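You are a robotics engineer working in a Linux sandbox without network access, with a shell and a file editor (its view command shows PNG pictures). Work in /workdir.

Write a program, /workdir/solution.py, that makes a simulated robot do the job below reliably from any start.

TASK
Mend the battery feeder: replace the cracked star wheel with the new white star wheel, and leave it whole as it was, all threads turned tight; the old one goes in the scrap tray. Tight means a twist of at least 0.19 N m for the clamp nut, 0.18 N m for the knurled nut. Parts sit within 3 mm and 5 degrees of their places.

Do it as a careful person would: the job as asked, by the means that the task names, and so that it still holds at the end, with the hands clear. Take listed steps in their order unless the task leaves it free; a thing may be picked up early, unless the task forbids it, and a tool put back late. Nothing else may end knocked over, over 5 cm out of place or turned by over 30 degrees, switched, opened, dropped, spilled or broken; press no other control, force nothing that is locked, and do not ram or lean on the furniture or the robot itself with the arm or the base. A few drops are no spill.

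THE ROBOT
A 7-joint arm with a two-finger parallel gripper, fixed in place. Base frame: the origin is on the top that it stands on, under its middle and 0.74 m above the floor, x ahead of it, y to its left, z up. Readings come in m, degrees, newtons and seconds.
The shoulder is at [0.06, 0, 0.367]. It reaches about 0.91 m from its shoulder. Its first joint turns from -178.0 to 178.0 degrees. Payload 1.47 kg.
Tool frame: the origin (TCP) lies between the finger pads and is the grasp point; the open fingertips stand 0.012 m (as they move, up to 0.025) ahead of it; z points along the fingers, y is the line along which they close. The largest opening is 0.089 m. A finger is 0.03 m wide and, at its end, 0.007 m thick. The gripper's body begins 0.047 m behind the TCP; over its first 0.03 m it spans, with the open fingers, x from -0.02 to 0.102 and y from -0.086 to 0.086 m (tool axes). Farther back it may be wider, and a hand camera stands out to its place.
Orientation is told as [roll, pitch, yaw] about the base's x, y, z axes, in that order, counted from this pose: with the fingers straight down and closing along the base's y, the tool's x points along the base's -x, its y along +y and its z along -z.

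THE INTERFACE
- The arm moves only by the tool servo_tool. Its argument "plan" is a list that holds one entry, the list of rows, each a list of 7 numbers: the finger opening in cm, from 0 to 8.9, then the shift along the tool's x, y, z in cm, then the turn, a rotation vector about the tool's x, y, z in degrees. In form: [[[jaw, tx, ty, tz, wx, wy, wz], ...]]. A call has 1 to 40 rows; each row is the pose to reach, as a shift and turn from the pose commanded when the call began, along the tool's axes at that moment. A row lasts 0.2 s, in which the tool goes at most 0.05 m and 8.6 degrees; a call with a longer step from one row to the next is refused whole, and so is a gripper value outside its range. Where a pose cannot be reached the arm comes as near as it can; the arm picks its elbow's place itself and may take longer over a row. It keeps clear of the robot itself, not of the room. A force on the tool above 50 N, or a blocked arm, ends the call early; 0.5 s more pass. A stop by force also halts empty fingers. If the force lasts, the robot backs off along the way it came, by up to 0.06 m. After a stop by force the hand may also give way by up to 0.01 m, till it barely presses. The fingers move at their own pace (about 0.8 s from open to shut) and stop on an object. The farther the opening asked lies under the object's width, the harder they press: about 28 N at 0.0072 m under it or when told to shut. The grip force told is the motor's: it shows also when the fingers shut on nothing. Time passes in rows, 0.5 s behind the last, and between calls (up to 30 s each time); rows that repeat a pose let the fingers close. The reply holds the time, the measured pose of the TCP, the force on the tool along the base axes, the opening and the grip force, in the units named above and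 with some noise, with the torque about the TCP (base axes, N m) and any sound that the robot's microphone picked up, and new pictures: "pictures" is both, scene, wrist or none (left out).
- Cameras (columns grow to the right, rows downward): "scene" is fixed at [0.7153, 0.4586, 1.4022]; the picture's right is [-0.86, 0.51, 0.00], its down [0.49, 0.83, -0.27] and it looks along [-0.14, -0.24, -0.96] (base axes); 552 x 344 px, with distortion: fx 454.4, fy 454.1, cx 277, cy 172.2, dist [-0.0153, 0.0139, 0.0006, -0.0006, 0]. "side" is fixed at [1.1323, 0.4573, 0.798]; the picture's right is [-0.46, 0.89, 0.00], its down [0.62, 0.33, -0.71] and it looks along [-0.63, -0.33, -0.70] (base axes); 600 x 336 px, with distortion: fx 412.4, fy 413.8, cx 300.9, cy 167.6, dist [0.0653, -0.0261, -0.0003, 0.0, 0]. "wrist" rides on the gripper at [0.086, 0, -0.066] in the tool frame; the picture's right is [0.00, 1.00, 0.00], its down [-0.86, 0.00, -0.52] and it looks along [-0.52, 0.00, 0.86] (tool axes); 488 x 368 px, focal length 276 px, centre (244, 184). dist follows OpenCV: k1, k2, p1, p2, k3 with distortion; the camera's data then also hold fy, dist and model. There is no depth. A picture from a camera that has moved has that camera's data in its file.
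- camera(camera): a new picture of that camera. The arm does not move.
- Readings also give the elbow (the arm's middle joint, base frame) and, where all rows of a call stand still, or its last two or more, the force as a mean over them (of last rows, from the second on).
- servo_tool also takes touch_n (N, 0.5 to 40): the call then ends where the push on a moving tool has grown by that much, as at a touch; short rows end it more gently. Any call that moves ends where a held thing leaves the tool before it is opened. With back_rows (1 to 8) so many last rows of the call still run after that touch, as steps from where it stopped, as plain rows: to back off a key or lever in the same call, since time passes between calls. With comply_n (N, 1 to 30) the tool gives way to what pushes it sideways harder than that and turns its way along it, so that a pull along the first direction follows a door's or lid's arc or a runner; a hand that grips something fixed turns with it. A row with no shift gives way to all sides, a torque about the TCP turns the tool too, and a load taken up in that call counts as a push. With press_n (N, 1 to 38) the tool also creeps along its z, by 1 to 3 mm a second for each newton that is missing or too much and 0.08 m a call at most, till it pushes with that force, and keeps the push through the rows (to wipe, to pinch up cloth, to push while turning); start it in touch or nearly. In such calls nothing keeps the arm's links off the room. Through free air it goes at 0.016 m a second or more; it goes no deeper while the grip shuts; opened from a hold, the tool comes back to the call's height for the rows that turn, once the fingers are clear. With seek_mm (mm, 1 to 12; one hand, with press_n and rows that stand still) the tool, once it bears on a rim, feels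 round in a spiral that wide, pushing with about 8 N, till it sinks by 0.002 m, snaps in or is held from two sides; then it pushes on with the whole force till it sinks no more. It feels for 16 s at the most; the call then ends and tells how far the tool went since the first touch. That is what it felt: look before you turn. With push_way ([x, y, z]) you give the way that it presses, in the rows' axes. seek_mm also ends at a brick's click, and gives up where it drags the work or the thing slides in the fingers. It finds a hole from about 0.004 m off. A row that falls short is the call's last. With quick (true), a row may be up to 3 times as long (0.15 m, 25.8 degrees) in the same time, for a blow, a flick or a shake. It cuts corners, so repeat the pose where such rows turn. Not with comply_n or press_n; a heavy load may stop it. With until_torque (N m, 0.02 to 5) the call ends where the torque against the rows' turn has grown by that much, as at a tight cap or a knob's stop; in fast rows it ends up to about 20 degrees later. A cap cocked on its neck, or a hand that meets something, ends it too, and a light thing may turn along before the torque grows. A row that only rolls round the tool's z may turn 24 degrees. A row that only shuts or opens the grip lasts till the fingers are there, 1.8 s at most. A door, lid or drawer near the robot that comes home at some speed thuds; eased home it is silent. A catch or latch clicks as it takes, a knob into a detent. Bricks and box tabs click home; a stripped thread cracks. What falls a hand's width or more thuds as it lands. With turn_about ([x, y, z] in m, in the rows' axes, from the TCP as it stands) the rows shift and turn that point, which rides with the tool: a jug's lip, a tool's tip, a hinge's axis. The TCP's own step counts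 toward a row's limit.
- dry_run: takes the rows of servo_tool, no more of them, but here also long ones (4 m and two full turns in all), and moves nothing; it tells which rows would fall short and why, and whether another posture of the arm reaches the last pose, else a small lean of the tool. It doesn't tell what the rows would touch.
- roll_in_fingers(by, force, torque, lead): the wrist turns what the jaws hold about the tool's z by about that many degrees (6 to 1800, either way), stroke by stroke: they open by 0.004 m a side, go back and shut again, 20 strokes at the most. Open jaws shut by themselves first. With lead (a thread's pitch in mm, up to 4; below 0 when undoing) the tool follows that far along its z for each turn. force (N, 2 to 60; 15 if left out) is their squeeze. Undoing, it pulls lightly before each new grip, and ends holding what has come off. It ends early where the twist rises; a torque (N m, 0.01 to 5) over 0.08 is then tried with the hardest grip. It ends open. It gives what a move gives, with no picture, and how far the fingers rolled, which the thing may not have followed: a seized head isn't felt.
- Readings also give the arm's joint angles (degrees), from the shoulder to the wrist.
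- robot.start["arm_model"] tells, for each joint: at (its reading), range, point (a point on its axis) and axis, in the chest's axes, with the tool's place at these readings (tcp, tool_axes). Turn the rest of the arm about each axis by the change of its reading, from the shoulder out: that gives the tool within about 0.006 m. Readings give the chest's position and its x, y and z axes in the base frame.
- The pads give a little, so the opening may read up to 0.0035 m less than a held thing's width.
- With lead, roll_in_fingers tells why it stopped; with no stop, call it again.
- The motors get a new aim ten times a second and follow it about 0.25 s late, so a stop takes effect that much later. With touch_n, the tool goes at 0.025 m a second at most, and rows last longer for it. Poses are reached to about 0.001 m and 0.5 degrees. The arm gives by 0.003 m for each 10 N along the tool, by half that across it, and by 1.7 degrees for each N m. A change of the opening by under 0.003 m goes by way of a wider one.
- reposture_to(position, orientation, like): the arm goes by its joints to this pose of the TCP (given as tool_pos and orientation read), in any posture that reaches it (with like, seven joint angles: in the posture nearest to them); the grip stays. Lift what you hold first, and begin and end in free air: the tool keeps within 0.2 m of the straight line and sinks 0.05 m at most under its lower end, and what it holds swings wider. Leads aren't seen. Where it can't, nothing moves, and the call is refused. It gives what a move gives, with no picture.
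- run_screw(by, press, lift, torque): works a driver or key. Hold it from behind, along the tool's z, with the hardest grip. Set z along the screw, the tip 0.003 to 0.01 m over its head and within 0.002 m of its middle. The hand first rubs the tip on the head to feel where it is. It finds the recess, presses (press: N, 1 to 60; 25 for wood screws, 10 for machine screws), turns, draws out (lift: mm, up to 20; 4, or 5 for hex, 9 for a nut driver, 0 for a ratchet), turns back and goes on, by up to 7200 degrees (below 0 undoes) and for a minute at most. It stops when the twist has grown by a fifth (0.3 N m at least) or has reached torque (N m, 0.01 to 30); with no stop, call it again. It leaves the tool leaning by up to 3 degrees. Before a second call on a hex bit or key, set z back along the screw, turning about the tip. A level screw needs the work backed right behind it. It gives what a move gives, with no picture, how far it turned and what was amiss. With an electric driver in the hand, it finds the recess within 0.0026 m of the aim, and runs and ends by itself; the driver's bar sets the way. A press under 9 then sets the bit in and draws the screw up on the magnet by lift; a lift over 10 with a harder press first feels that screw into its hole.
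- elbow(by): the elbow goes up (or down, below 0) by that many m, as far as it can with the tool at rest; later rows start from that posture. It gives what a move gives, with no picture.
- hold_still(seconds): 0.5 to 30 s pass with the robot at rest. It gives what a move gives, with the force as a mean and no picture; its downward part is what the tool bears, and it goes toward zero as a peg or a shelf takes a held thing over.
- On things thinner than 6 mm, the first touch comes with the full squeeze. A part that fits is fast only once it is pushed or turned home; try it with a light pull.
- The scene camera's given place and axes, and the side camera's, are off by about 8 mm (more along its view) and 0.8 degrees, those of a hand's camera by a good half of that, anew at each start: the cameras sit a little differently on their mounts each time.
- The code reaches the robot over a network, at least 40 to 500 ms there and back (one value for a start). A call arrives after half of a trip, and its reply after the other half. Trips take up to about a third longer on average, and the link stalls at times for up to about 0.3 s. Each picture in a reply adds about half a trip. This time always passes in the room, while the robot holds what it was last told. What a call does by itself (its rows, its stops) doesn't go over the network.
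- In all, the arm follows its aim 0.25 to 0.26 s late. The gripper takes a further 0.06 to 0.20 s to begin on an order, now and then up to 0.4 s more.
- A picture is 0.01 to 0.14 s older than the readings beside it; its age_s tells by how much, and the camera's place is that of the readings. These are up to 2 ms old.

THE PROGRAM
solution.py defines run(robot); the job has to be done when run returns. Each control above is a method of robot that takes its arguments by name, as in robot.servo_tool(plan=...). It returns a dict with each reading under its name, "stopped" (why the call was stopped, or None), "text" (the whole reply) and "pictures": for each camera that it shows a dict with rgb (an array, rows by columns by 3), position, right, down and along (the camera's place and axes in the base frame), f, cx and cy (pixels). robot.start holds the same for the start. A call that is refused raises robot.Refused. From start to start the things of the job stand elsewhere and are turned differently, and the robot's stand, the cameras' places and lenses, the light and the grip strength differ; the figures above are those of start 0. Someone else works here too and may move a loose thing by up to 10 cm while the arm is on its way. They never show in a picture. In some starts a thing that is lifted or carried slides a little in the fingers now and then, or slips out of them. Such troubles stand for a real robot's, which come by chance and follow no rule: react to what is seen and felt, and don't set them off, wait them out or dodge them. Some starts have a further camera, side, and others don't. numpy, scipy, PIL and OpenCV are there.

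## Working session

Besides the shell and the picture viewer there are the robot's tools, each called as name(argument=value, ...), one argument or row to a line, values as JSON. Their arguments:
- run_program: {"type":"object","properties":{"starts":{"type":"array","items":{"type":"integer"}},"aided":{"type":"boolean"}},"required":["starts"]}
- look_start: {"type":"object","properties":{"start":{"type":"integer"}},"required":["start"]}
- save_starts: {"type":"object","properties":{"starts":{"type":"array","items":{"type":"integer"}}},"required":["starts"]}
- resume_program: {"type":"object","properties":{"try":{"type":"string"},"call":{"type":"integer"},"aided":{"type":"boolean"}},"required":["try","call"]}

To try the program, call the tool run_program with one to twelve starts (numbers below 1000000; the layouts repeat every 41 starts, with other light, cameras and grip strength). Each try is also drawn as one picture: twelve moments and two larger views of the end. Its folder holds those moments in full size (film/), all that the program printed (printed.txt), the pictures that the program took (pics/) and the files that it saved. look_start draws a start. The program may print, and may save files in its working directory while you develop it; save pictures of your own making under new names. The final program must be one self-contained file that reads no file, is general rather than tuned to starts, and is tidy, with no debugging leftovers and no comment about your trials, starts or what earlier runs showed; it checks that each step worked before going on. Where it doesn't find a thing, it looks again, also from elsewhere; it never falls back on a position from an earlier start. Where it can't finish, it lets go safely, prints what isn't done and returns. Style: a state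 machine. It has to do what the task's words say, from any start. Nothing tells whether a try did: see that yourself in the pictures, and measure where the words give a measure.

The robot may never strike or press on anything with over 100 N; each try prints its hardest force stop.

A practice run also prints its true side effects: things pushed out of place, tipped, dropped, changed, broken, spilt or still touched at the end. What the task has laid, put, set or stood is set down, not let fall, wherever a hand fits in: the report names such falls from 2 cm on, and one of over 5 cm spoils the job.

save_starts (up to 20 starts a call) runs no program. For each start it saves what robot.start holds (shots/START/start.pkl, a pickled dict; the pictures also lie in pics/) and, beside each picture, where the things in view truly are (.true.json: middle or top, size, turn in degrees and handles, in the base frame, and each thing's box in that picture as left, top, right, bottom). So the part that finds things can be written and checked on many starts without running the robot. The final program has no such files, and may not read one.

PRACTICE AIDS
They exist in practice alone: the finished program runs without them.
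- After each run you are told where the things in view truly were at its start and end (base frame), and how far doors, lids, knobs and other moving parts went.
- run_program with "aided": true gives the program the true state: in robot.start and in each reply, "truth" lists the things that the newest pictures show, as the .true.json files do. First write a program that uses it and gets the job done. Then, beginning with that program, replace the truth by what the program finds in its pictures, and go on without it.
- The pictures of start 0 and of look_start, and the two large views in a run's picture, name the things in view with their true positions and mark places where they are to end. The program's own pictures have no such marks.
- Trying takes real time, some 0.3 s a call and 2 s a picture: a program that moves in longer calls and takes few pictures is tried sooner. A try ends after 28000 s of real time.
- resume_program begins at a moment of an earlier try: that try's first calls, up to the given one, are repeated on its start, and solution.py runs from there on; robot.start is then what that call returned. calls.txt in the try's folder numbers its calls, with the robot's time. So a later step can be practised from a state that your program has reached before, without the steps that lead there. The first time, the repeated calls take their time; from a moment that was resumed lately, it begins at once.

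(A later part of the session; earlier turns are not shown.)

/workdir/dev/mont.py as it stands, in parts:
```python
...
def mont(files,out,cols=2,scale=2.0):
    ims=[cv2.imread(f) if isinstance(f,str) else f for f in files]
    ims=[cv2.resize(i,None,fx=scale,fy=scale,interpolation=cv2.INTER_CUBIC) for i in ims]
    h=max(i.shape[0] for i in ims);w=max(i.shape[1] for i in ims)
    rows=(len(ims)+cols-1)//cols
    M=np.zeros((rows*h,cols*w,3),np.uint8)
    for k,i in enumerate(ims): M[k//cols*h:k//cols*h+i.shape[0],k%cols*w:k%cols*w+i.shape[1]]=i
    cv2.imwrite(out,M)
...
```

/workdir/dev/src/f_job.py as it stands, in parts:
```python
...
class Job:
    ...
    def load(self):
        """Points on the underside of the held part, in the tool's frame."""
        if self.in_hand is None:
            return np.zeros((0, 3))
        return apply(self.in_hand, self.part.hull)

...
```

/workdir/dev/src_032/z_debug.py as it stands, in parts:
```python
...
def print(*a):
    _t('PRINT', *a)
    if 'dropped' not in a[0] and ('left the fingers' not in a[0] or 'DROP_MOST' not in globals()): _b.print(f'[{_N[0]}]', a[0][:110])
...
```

run_program(
  starts=[1008,984,989,993,997,1002,1005,1011,1015,1020,1023,1024],
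)

```text
start 1008: the program ran to its end; ended at 1090 s after 508 calls; force stops 0; side effects: none; picture: runs/036_start1008/film.png
truly, at the start (base frame, m): star wheel middle [0.242, -0.182, 0.011], turned -118.0 degrees; star wheel middle [0.446, -0.332, 0.069], turned 135.0 degrees; clamp disc middle [0.446, -0.332, 0.085], turned 135.0 degrees; guard bar middle [0.446, -0.332, 0.12], turned 135.0 degrees; knurled nut middle [0.518, -0.404, 0.134], turned 135.0 degrees; knurled nut middle [0.373, -0.26, 0.134], turned 135.0 degrees; cracked star wheel middle [0.446, -0.332, 0.031], turned 135.0 degrees; scrap tray top [0.594, -0.594, 0.004], turned 135.0 degrees
truly, at the end (base frame, m): star wheel middle [0.446, -0.333, 0.031], turned -135.0 degrees; star wheel middle [0.446, -0.332, 0.069], turned 135.0 degrees; clamp disc middle [0.446, -0.333, 0.085], turned 149.0 degrees; guard bar middle [0.446, -0.333, 0.12], turned 135.0 degrees; knurled nut middle [0.518, -0.404, 0.134], turned -34.0 degrees; knurled nut middle [0.373, -0.26, 0.134], turned 1.0 degrees; cracked star wheel middle [0.597, -0.596, 0.015], turned 0.0 degrees; scrap tray top [0.594, -0.594, 0.004], turned 135.0 degrees; scrap tray middle [0.594, -0.594, 0.018], turned 135.0 degrees; leaflet middle [0.187, -0.411, 0.133], turned 135.0 degrees
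The clamp nut is tightened to 0.31 N m.
The left knurled nut is tightened to 0.31 N m.
The right knurled nut is tightened to 0.34 N m.
The feeder is mended and the cracked star wheel is in the scrap tray.

start 984: the program ran to its end; ended at 918 s after 479 calls; force stops 0; side effects: none; picture: runs/036_start984/film.png
truly, at the start (base frame, m): star wheel middle [0.256, 0.161, 0.011], turned 179.0 degrees; star wheel middle [0.5, 0.13, 0.069], turned 180.0 degrees; clamp disc middle [0.5, 0.13, 0.085], turned 180.0 degrees; guard bar middle [0.5, 0.13, 0.12], turned 180.0 degrees; knurled nut middle [0.602, 0.13, 0.134], turned 180.0 degrees; knurled nut middle [0.398, 0.13, 0.134], turned 180.0 degrees; cracked star wheel middle [0.5, 0.13, 0.031], turned 180.0 degrees; scrap tray top [0.79, 0.05, 0.004], turned 180.0 degrees; leaflet middle [0.504, -0.194, 0.133], turned 168.0 degrees
truly, at the end (base frame, m): star wheel middle [0.5, 0.13, 0.031], turned 180.0 degrees; star wheel middle [0.5, 0.13, 0.069], turned 180.0 degrees; clamp disc middle [0.501, 0.13, 0.085], turned 179.0 degrees; guard bar middle [0.501, 0.13, 0.12], turned -180.0 degrees; knurled nut middle [0.602, 0.13, 0.134], turned 93.0 degrees; knurled nut middle [0.398, 0.13, 0.134], turned 106.0 degrees; cracked star wheel middle [0.792, 0.049, 0.015], turned 165.0 degrees; scrap tray top [0.79, 0.05, 0.004], turned 180.0 degrees; scrap tray middle [0.79, 0.05, 0.018], turned 180.0 degrees; leaflet middle [0.504, -0.194, 0.133], turned 168.0 degrees
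The clamp nut is tightened to 0.30 N m.
The left knurled nut is tightened to 0.39 N m.
The right knurled nut is tightened to 0.31 N m.
The feeder is mended and the cracked star wheel is in the scrap tray.

start 989: the program ran to its end; ended at 915 s after 488 calls; force stops 0; side effects: none; picture: runs/036_start989/film.png
truly, at the start (base frame, m): star wheel middle [0.618, -0.546, 0.011], turned -12.0 degrees; star wheel middle [0.332, -0.446, 0.069], turned -45.0 degrees; guard bar middle [0.332, -0.446, 0.12], turned -45.0 degrees; knurled nut middle [0.26, -0.373, 0.134], turned -45.0 degrees; knurled nut middle [0.404, -0.518, 0.134], turned -45.0 degrees; cracked star wheel middle [0.332, -0.446, 0.031], turned -45.0 degrees; scrap tray top [0.184, -0.184, 0.004], turned -45.0 degrees; leaflet middle [0.486, -0.161, 0.133], turned -41.0 degrees
truly, at the end (base frame, m): star wheel middle [0.332, -0.446, 0.031], turned -135.0 degrees; star wheel middle [0.332, -0.446, 0.069], turned -45.0 degrees; guard bar middle [0.332, -0.446, 0.12], turned -45.0 degrees; knurled nut middle [0.26, -0.373, 0.134], turned -136.0 degrees; knurled nut middle [0.404, -0.518, 0.134], turned -156.0 degrees; cracked star wheel middle [0.189, -0.191, 0.015], turned -15.0 degrees; scrap tray top [0.184, -0.184, 0.004], turned -45.0 degrees; scrap tray middle [0.184, -0.184, 0.018], turned -45.0 degrees; leaflet middle [0.486, -0.161, 0.133], turned -41.0 degrees
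The clamp nut is tightened to 0.30 N m.
The left knurled nut is tightened to 0.35 N m.
The right knurled nut is tightened to 0.32 N m.
The feeder is mended and the cracked star wheel is in the scrap tray.

start 993: the program ran to its end; ended at 1169 s after 535 calls; force stops 0; side effects: feeder nut1 on the floor; picture: runs/036_start993/film.png
truly, at the start (base frame, m): star wheel middle [0.053, 0.387, 0.011], turned -15.0 degrees; star wheel middle [0.191, 0.587, 0.069], turned -135.0 degrees; clamp disc middle [0.191, 0.587, 0.085], turned -135.0 degrees; guard bar middle [0.191, 0.587, 0.12], turned -135.0 degrees; knurled nut middle [0.263, 0.659, 0.134], turned -135.0 degrees; knurled nut middle [0.119, 0.515, 0.134], turned -135.0 degrees; cracked star wheel middle [0.191, 0.587, 0.031], turned -135.0 degrees; scrap tray top [0.452, 0.736, 0.004], turned -135.0 degrees; leaflet middle [0.385, 0.298, 0.133], turned -146.0 degrees
truly, at the end (base frame, m): star wheel middle [0.053, 0.387, 0.011], turned -15.0 degrees; spacer ring middle [0.019, 0.498, 0.008], turned -120.0 degrees; star wheel middle [0.376, 0.526, 0.011], turned -150.0 degrees; clamp disc middle [0.268, 0.468, 0.005], turned -150.0 degrees; guard bar middle [0.078, 0.674, 0.005], turned -135.0 degrees; clamp nut middle [0.203, 0.418, 0.011], turned 47.0 degrees; knurled nut middle [0.275, 0.4, 0.01], turned -2.0 degrees; knurled nut middle [0.4, 0.632, -0.727], turned 72.0 degrees; cracked star wheel middle [-0.108, 0.448, 0.011], turned -105.0 degrees; scrap tray top [0.452, 0.736, 0.004], turned -135.0 degrees; leaflet middle [0.385, 0.298, 0.133], turned -146.0 degrees; scrap tray middle [0.452, 0.736, 0.018], turned -135.0 degrees
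Trouble: the right knurled nut has left the fingers.
Trouble: the right knurled nut is not to be seen.
Trouble: the hand has no room to set the cracked star wheel down.
Trouble: the right knurled nut is not to be seen.
Not done: the cracked star wheel is not in the scrap tray; the white star wheel is not in place; the spacer is not in place; the blue star wheel is not in place; the clamp disc is not in place; the clamp nut is not in place; the guard bar is not in place; the left knurled nut is not in place; the right knurled nut is not in place.

start 997: the program ran to its end; ended at 953 s after 513 calls; force stops 0; side effects: none; picture: runs/036_start997/film.png
truly, at the start (base frame, m): star wheel middle [0.076, 0.319, 0.011], turned -130.0 degrees; star wheel middle [0.191, 0.516, 0.069], turned -135.0 degrees; clamp disc middle [0.191, 0.516, 0.085], turned -135.0 degrees; guard bar middle [0.191, 0.516, 0.12], turned -135.0 degrees; knurled nut middle [0.263, 0.588, 0.134], turned -135.0 degrees; knurled nut middle [0.119, 0.444, 0.134], turned -135.0 degrees; cracked star wheel middle [0.191, 0.516, 0.031], turned -135.0 degrees; scrap tray top [0.453, 0.665, 0.004], turned -135.0 degrees; leaflet middle [0.441, 0.262, 0.133], turned -136.0 degrees
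truly, at the end (base frame, m): star wheel middle [0.191, 0.516, 0.031], turned -135.0 degrees; star wheel middle [0.191, 0.516, 0.069], turned -135.0 degrees; clamp disc middle [0.191, 0.517, 0.085], turned -130.0 degrees; guard bar middle [0.191, 0.517, 0.12], turned -135.0 degrees; knurled nut middle [0.263, 0.588, 0.134], turned 160.0 degrees; knurled nut middle [0.119, 0.444, 0.134], turned 117.0 degrees; cracked star wheel middle [0.454, 0.664, 0.015], turned -150.0 degrees; scrap tray top [0.453, 0.665, 0.004], turned -135.0 degrees; scrap tray middle [0.453, 0.665, 0.018], turned -135.0 degrees; leaflet middle [0.441, 0.262, 0.133], turned -136.0 degrees
Trouble: the spacer has left the fingers.
The clamp nut is tightened to 0.31 N m.
The left knurled nut is tightened to 0.31 N m.
The right knurled nut is tightened to 0.30 N m.
The feeder is mended and the cracked star wheel is in the scrap tray.

start 1002: the program ran to its end; ended at 1043 s after 549 calls; force stops 0; side effects: none; picture: runs/036_start1002/film.png
truly, at the start (base frame, m): star wheel middle [-0.005, 0.293, 0.011], turned -41.0 degrees; star wheel middle [0.191, 0.445, 0.069], turned -135.0 degrees; clamp disc middle [0.191, 0.445, 0.085], turned -135.0 degrees; guard bar middle [0.191, 0.445, 0.12], turned -135.0 degrees; knurled nut middle [0.263, 0.518, 0.134], turned -135.0 degrees; knurled nut middle [0.119, 0.373, 0.134], turned -135.0 degrees; cracked star wheel middle [0.191, 0.445, 0.031], turned -135.0 degrees; scrap tray top [0.453, 0.594, 0.004], turned -135.0 degrees
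truly, at the end (base frame, m): star wheel middle [0.191, 0.446, 0.031], turned -45.0 degrees; star wheel middle [0.191, 0.446, 0.069], turned -135.0 degrees; clamp disc middle [0.191, 0.446, 0.085], turned -136.0 degrees; guard bar middle [0.191, 0.446, 0.12], turned -135.0 degrees; knurled nut middle [0.263, 0.518, 0.134], turned -123.0 degrees; knurled nut middle [0.119, 0.373, 0.134], turned 139.0 degrees; cracked star wheel middle [0.454, 0.595, 0.015], turned -153.0 degrees; scrap tray top [0.453, 0.594, 0.004], turned -135.0 degrees; scrap tray middle [0.453, 0.594, 0.018], turned -135.0 degrees; leaflet middle [0.402, 0.165, 0.133], turned -147.0 degrees
Trouble: the left knurled nut has left the fingers.
The clamp nut is tightened to 0.30 N m.
Trouble: the fingers did not get the left knurled nut.
The left knurled nut is tightened to 0.35 N m.
The right knurled nut is tightened to 0.33 N m.
The feeder is mended and the cracked star wheel is in the scrap tray.

start 1005: the program ran to its end; ended at 790 s after 325 calls; force stops 0; side effects: feeder guard on the floor; picture: runs/036_start1005/film.png
truly, at the start (base frame, m): star wheel middle [0.274, 0.022, 0.011], turned -134.0 degrees; star wheel middle [0.55, 0.13, 0.069], turned 180.0 degrees; clamp disc middle [0.55, 0.13, 0.085], turned 180.0 degrees; guard bar middle [0.55, 0.13, 0.12], turned 180.0 degrees; knurled nut middle [0.652, 0.13, 0.134], turned 180.0 degrees; knurled nut middle [0.448, 0.13, 0.134], turned 180.0 degrees; cracked star wheel middle [0.55, 0.13, 0.031], turned 180.0 degrees; scrap tray top [0.84, 0.05, 0.004], turned 180.0 degrees; leaflet middle [0.609, -0.156, 0.133], turned 179.0 degrees
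truly, at the end (base frame, m): star wheel middle [0.274, 0.022, 0.011], turned -134.0 degrees; spacer ring middle [0.468, 0.004, 0.008], turned -179.0 degrees; star wheel middle [0.324, 0.18, 0.011], turned -165.0 degrees; clamp disc middle [0.547, 0.002, 0.005], turned 166.0 degrees; guard bar middle [0.914, 1.001, -0.735], turned -108.0 degrees; clamp nut middle [0.628, 0.001, 0.011], turned -123.0 degrees; knurled nut middle [0.691, 0.01, 0.01], turned -61.0 degrees; knurled nut middle [0.375, 0.064, 0.01], turned -31.0 degrees; cracked star wheel middle [0.843, 0.048, 0.015], turned -75.0 degrees; scrap tray top [0.84, 0.05, 0.004], turned 180.0 degrees; leaflet middle [0.609, -0.156, 0.133], turned 179.0 degrees; scrap tray middle [0.84, 0.05, 0.018], turned 180.0 degrees
Trouble: the guard bar has left the fingers.
Trouble: the guard bar is not to be seen.
Trouble: the guard bar is not to be seen.
Not done: the white star wheel is not in place; the spacer is not in place; the blue star wheel is not in place; the clamp disc is not in place; the clamp nut is not in place; the guard bar is not in place; the left knurled nut is not in place; the right knurled nut is not in place.

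start 1011: the program ran to its end; ended at 926 s after 492 calls; force stops 0; side effects: none; picture: runs/036_start1011/film.png
truly, at the start (base frame, m): star wheel middle [0.162, 0.299, 0.011], turned -109.0 degrees; star wheel middle [0.297, 0.481, 0.069], turned -135.0 degrees; clamp disc middle [0.297, 0.481, 0.085], turned -135.0 degrees; guard bar middle [0.297, 0.481, 0.12], turned -135.0 degrees; knurled nut middle [0.369, 0.553, 0.134], turned -135.0 degrees; knurled nut middle [0.225, 0.409, 0.134], turned -135.0 degrees; cracked star wheel middle [0.297, 0.481, 0.031], turned -135.0 degrees; scrap tray top [0.558, 0.63, 0.004], turned -135.0 degrees
truly, at the end (base frame, m): star wheel middle [0.297, 0.481, 0.031], turned -135.0 degrees; star wheel middle [0.297, 0.481, 0.069], turned -135.0 degrees; clamp disc middle [0.297, 0.481, 0.085], turned -135.0 degrees; guard bar middle [0.297, 0.481, 0.12], turned -135.0 degrees; knurled nut middle [0.369, 0.553, 0.134], turned 143.0 degrees; knurled nut middle [0.225, 0.409, 0.134], turned 133.0 degrees; cracked star wheel middle [0.563, 0.63, 0.015], turned -30.0 degrees; scrap tray top [0.558, 0.63, 0.004], turned -135.0 degrees; scrap tray middle [0.558, 0.63, 0.018], turned -135.0 degrees; leaflet middle [0.563, 0.266, 0.133], turned -147.0 degrees
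The clamp nut is tightened to 0.30 N m.
The left knurled nut is tightened to 0.29 N m.
The right knurled nut is tightened to 0.35 N m.
The feeder is mended and the cracked star wheel is in the scrap tray.

start 1015: the program ran to its end; ended at 598 s after 305 calls; force stops 0; side effects: feeder guard on the floor; picture: runs/036_start1015/film.png
truly, at the start (base frame, m): star wheel middle [0.082, 0.356, 0.011], turned -124.0 degrees; star wheel middle [0.261, 0.516, 0.069], turned -135.0 degrees; clamp disc middle [0.261, 0.516, 0.085], turned -135.0 degrees; guard bar middle [0.261, 0.516, 0.12], turned -135.0 degrees; knurled nut middle [0.334, 0.588, 0.134], turned -135.0 degrees; knurled nut middle [0.189, 0.444, 0.134], turned -135.0 degrees; cracked star wheel middle [0.261, 0.516, 0.031], turned -135.0 degrees; scrap tray top [0.523, 0.665, 0.004], turned -135.0 degrees; leaflet middle [0.475, 0.235, 0.133], turned -130.0 degrees
truly, at the end (base frame, m): star wheel middle [0.082, 0.356, 0.011], turned -124.0 degrees; spacer ring middle [0.062, 0.487, 0.008], turned -129.0 degrees; star wheel middle [0.352, 0.37, 0.011], turned -150.0 degrees; clamp disc middle [0.413, 0.474, 0.005], turned -150.0 degrees; guard bar middle [-0.283, 0.33, -0.735], turned 160.0 degrees; clamp nut middle [0.238, 0.321, 0.011], turned -89.0 degrees; knurled nut middle [0.447, 0.531, 0.01], turned -10.0 degrees; knurled nut middle [0.18, 0.29, 0.01], turned 13.0 degrees; cracked star wheel middle [0.524, 0.665, 0.015], turned -15.0 degrees; scrap tray top [0.523, 0.665, 0.004], turned -135.0 degrees; leaflet middle [0.475, 0.235, 0.133], turned -130.0 degrees; scrap tray middle [0.523, 0.665, 0.018], turned -135.0 degrees
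Trouble: the guard bar has left the fingers.
Trouble: the guard bar is not to be seen.
Trouble: the spacer has left the fingers.
Trouble: the guard bar is not to be seen.
Not done: the white star wheel is not in place; the spacer is not in place; the blue star wheel is not in place; the clamp disc is not in place; the clamp nut is not in place; the guard bar is not in place; the left knurled nut is not in place; the right knurled nut is not in place.

start 1020: the program ran to its end; ended at 1094 s after 494 calls; force stops 0; side effects: none; picture: runs/036_start1020/film.png
truly, at the start (base frame, m): star wheel middle [0.534, -0.662, 0.011], turned -19.0 degrees; star wheel middle [0.332, -0.446, 0.069], turned -45.0 degrees; clamp disc middle [0.332, -0.446, 0.085], turned -45.0 degrees; guard bar middle [0.332, -0.446, 0.12], turned -45.0 degrees; knurled nut middle [0.26, -0.373, 0.134], turned -45.0 degrees; knurled nut middle [0.404, -0.518, 0.134], turned -45.0 degrees; cracked star wheel middle [0.332, -0.446, 0.031], turned -45.0 degrees; scrap tray top [0.184, -0.184, 0.004], turned -45.0 degrees; leaflet middle [0.659, -0.3, 0.133], turned -41.0 degrees; scrap tray middle [0.184, -0.184, 0.018], turned -45.0 degrees
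truly, at the end (base frame, m): star wheel middle [0.333, -0.446, 0.031], turned -135.0 degrees; star wheel middle [0.332, -0.446, 0.069], turned -45.0 degrees; clamp disc middle [0.333, -0.446, 0.085], turned -48.0 degrees; guard bar middle [0.333, -0.446, 0.12], turned -45.0 degrees; knurled nut middle [0.26, -0.373, 0.134], turned -138.0 degrees; knurled nut middle [0.404, -0.518, 0.134], turned -161.0 degrees; cracked star wheel middle [0.189, -0.192, 0.015], turned -15.0 degrees; scrap tray top [0.184, -0.184, 0.004], turned -45.0 degrees; scrap tray middle [0.184, -0.184, 0.018], turned -45.0 degrees
The clamp nut is tightened to 0.32 N m.
The left knurled nut is tightened to 0.32 N m.
The right knurled nut is tightened to 0.39 N m.
The feeder is mended and the cracked star wheel is in the scrap tray.

start 1023: the program ran to its end; ended at 962 s after 507 calls; force stops 0; side effects: none; picture: runs/036_start1023/film.png
truly, at the start (base frame, m): star wheel middle [0.639, -0.562, 0.011], turned -11.0 degrees; star wheel middle [0.332, -0.446, 0.069], turned -45.0 degrees; clamp disc middle [0.332, -0.446, 0.085], turned -45.0 degrees; guard bar middle [0.332, -0.446, 0.12], turned -45.0 degrees; knurled nut middle [0.26, -0.373, 0.134], turned -45.0 degrees; knurled nut middle [0.404, -0.518, 0.134], turned -45.0 degrees; cracked star wheel middle [0.332, -0.446, 0.031], turned -45.0 degrees; scrap tray top [0.184, -0.184, 0.004], turned -45.0 degrees
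truly, at the end (base frame, m): star wheel middle [0.333, -0.446, 0.031], turned -135.0 degrees; star wheel middle [0.332, -0.446, 0.069], turned -45.0 degrees; clamp disc middle [0.332, -0.446, 0.085], turned -47.0 degrees; guard bar middle [0.333, -0.446, 0.12], turned -45.0 degrees; knurled nut middle [0.26, -0.373, 0.134], turned -150.0 degrees; knurled nut middle [0.404, -0.518, 0.134], turned -167.0 degrees; cracked star wheel middle [0.188, -0.196, 0.015], turned -15.0 degrees; scrap tray top [0.184, -0.184, 0.004], turned -45.0 degrees; scrap tray middle [0.184, -0.184, 0.018], turned -45.0 degrees; leaflet middle [0.556, -0.15, 0.133], turned -37.0 degrees
The clamp nut is tightened to 0.33 N m.
The left knurled nut is tightened to 0.31 N m.
The right knurled nut is tightened to 0.30 N m.
The feeder is mended and the cracked star wheel is in the scrap tray.

start 1024: the program ran to its end; ended at 967 s after 497 calls; force stops 0; side effects: none; picture: runs/036_start1024/film.png
truly, at the start (base frame, m): star wheel middle [0.132, 0.29, 0.011], turned 2.0 degrees; star wheel middle [0.261, 0.516, 0.069], turned -135.0 degrees; clamp disc middle [0.261, 0.516, 0.085], turned -135.0 degrees; guard bar middle [0.261, 0.516, 0.12], turned -135.0 degrees; knurled nut middle [0.334, 0.588, 0.134], turned -135.0 degrees; knurled nut middle [0.189, 0.444, 0.134], turned -135.0 degrees; cracked star wheel middle [0.261, 0.516, 0.031], turned -135.0 degrees; scrap tray top [0.523, 0.665, 0.004], turned -135.0 degrees; leaflet middle [0.483, 0.209, 0.133], turned -136.0 degrees
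truly, at the end (base frame, m): star wheel middle [0.262, 0.516, 0.031], turned -45.0 degrees; star wheel middle [0.262, 0.516, 0.069], turned -135.0 degrees; clamp disc middle [0.262, 0.517, 0.085], turned -136.0 degrees; guard bar middle [0.261, 0.517, 0.12], turned -135.0 degrees; knurled nut middle [0.334, 0.588, 0.134], turned 141.0 degrees; knurled nut middle [0.189, 0.444, 0.134], turned 126.0 degrees; cracked star wheel middle [0.526, 0.665, 0.015], turned -17.0 degrees; scrap tray top [0.523, 0.665, 0.004], turned -135.0 degrees; scrap tray middle [0.523, 0.665, 0.018], turned -135.0 degrees; leaflet middle [0.483, 0.209, 0.133], turned -136.0 degrees
The clamp nut is tightened to 0.30 N m.
The left knurled nut is tightened to 0.32 N m.
The right knurled nut is tightened to 0.38 N m.
The feeder is mended and the cracked star wheel is in the scrap tray.
```

```bash
cd /workdir; python3 - <<'E'
import json,glob,numpy as np,cv2,sys
sys.path.insert(0,'dev'); from mont import mont
ims=[]
for run,lo,hi in (('036_start1005',105,160),('036_start1015',105,160),('036_start993',20,90)):
    print(run)
    for f in sorted(glob.glob(f'/workdir/runs/{run}/pics/*_wrist.json')):
        n=int(f[-14:-11])
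        if lo<n<hi:
            j=json.load(open(f)); print('  ',n,np.round(j['position'],3).tolist(),round(np.degrees(np.arctan2(j['right'][1],j['right'][0]))))
    F=sorted(glob.glob(f'/workdir/runs/{run}/film/*.png')); print([f.split('/')[-1] for f in F])
    k={'036_start1005':(4,5,6),'036_start1015':(5,6,7),'036_start993':(2,3,4)}[run]
    ims+=[cv2.imread(F[i]) for i in k]
mont(ims,'v/m.png',3,0.8)
E
```

```text
036_start1005
   121 [0.716, 0.094, 0.141] -18
   127 [0.717, 0.093, 0.156] -18
   131 [0.624, 0.13, 0.278] -90
   143 [0.659, 0.098, 0.36] -106
   145 [0.629, 0.212, 0.36] -44
   148 [0.575, 0.018, 0.361] -168
   150 [0.576, -0.011, 0.307] -171
   153 [0.687, 0.089, 0.307] -108
   155 [0.442, 0.033, 0.306] 131
   157 [0.459, 0.097, 0.306] 140
   159 [0.597, 0.074, 0.306] -163
['00_0s.png', '01_25s.png', '02_71s.png', '03_104s.png', '04_135s.png', '05_196s.png', '06_245s.png', '07_340s.png', '08_422s.png', '09_525s.png', '10_718s.png', '11_790s.png']
036_start1015
   120 [0.396, 0.603, 0.14] 35
   126 [0.398, 0.603, 0.155] 35
   129 [0.314, 0.57, 0.279] -45
   143 [0.3, 0.585, 0.307] -105
   145 [0.245, 0.688, 0.306] -42
   147 [0.206, 0.478, 0.306] -162
   150 [0.198, 0.507, 0.246] -160
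   152 [0.272, 0.593, 0.246] -102
   154 [0.233, 0.703, 0.245] -40
   157 [0.306, 0.669, 0.306] -47
   159 [0.16, 0.705, 0.306] 19
['00_0s.png', '01_24s.png', '02_53s.png', '03_87s.png', '04_115s.png', '05_149s.png', '06_188s.png', '07_237s.png', '08_304s.png', '09_395s.png', '10_487s.png', '11_598s.png']
036_start993
   21 [0.117, 0.54, 0.266] 122
   26 [0.154, 0.435, 0.269] -157
   73 [-0.178, 0.51, 0.307] 106
   76 [-0.135, 0.651, 0.307] 43
   78 [-0.082, 0.406, 0.306] 164
   81 [0.003, 0.606, 0.175] 151
   83 [-0.04, 0.68, 0.175] 91
   86 [-0.0, 0.755, 0.175] 31
   88 [0.02, 0.757, 0.175] 30
['00_0s.png', '01_42s.png', '02_87s.png', '03_130s.png', '04_183s.png', '05_257s.png', '06_402s.png', '07_559s.png', '08_728s.png', '09_852s.png', '10_1000s.png', '11_1169s.png']
```

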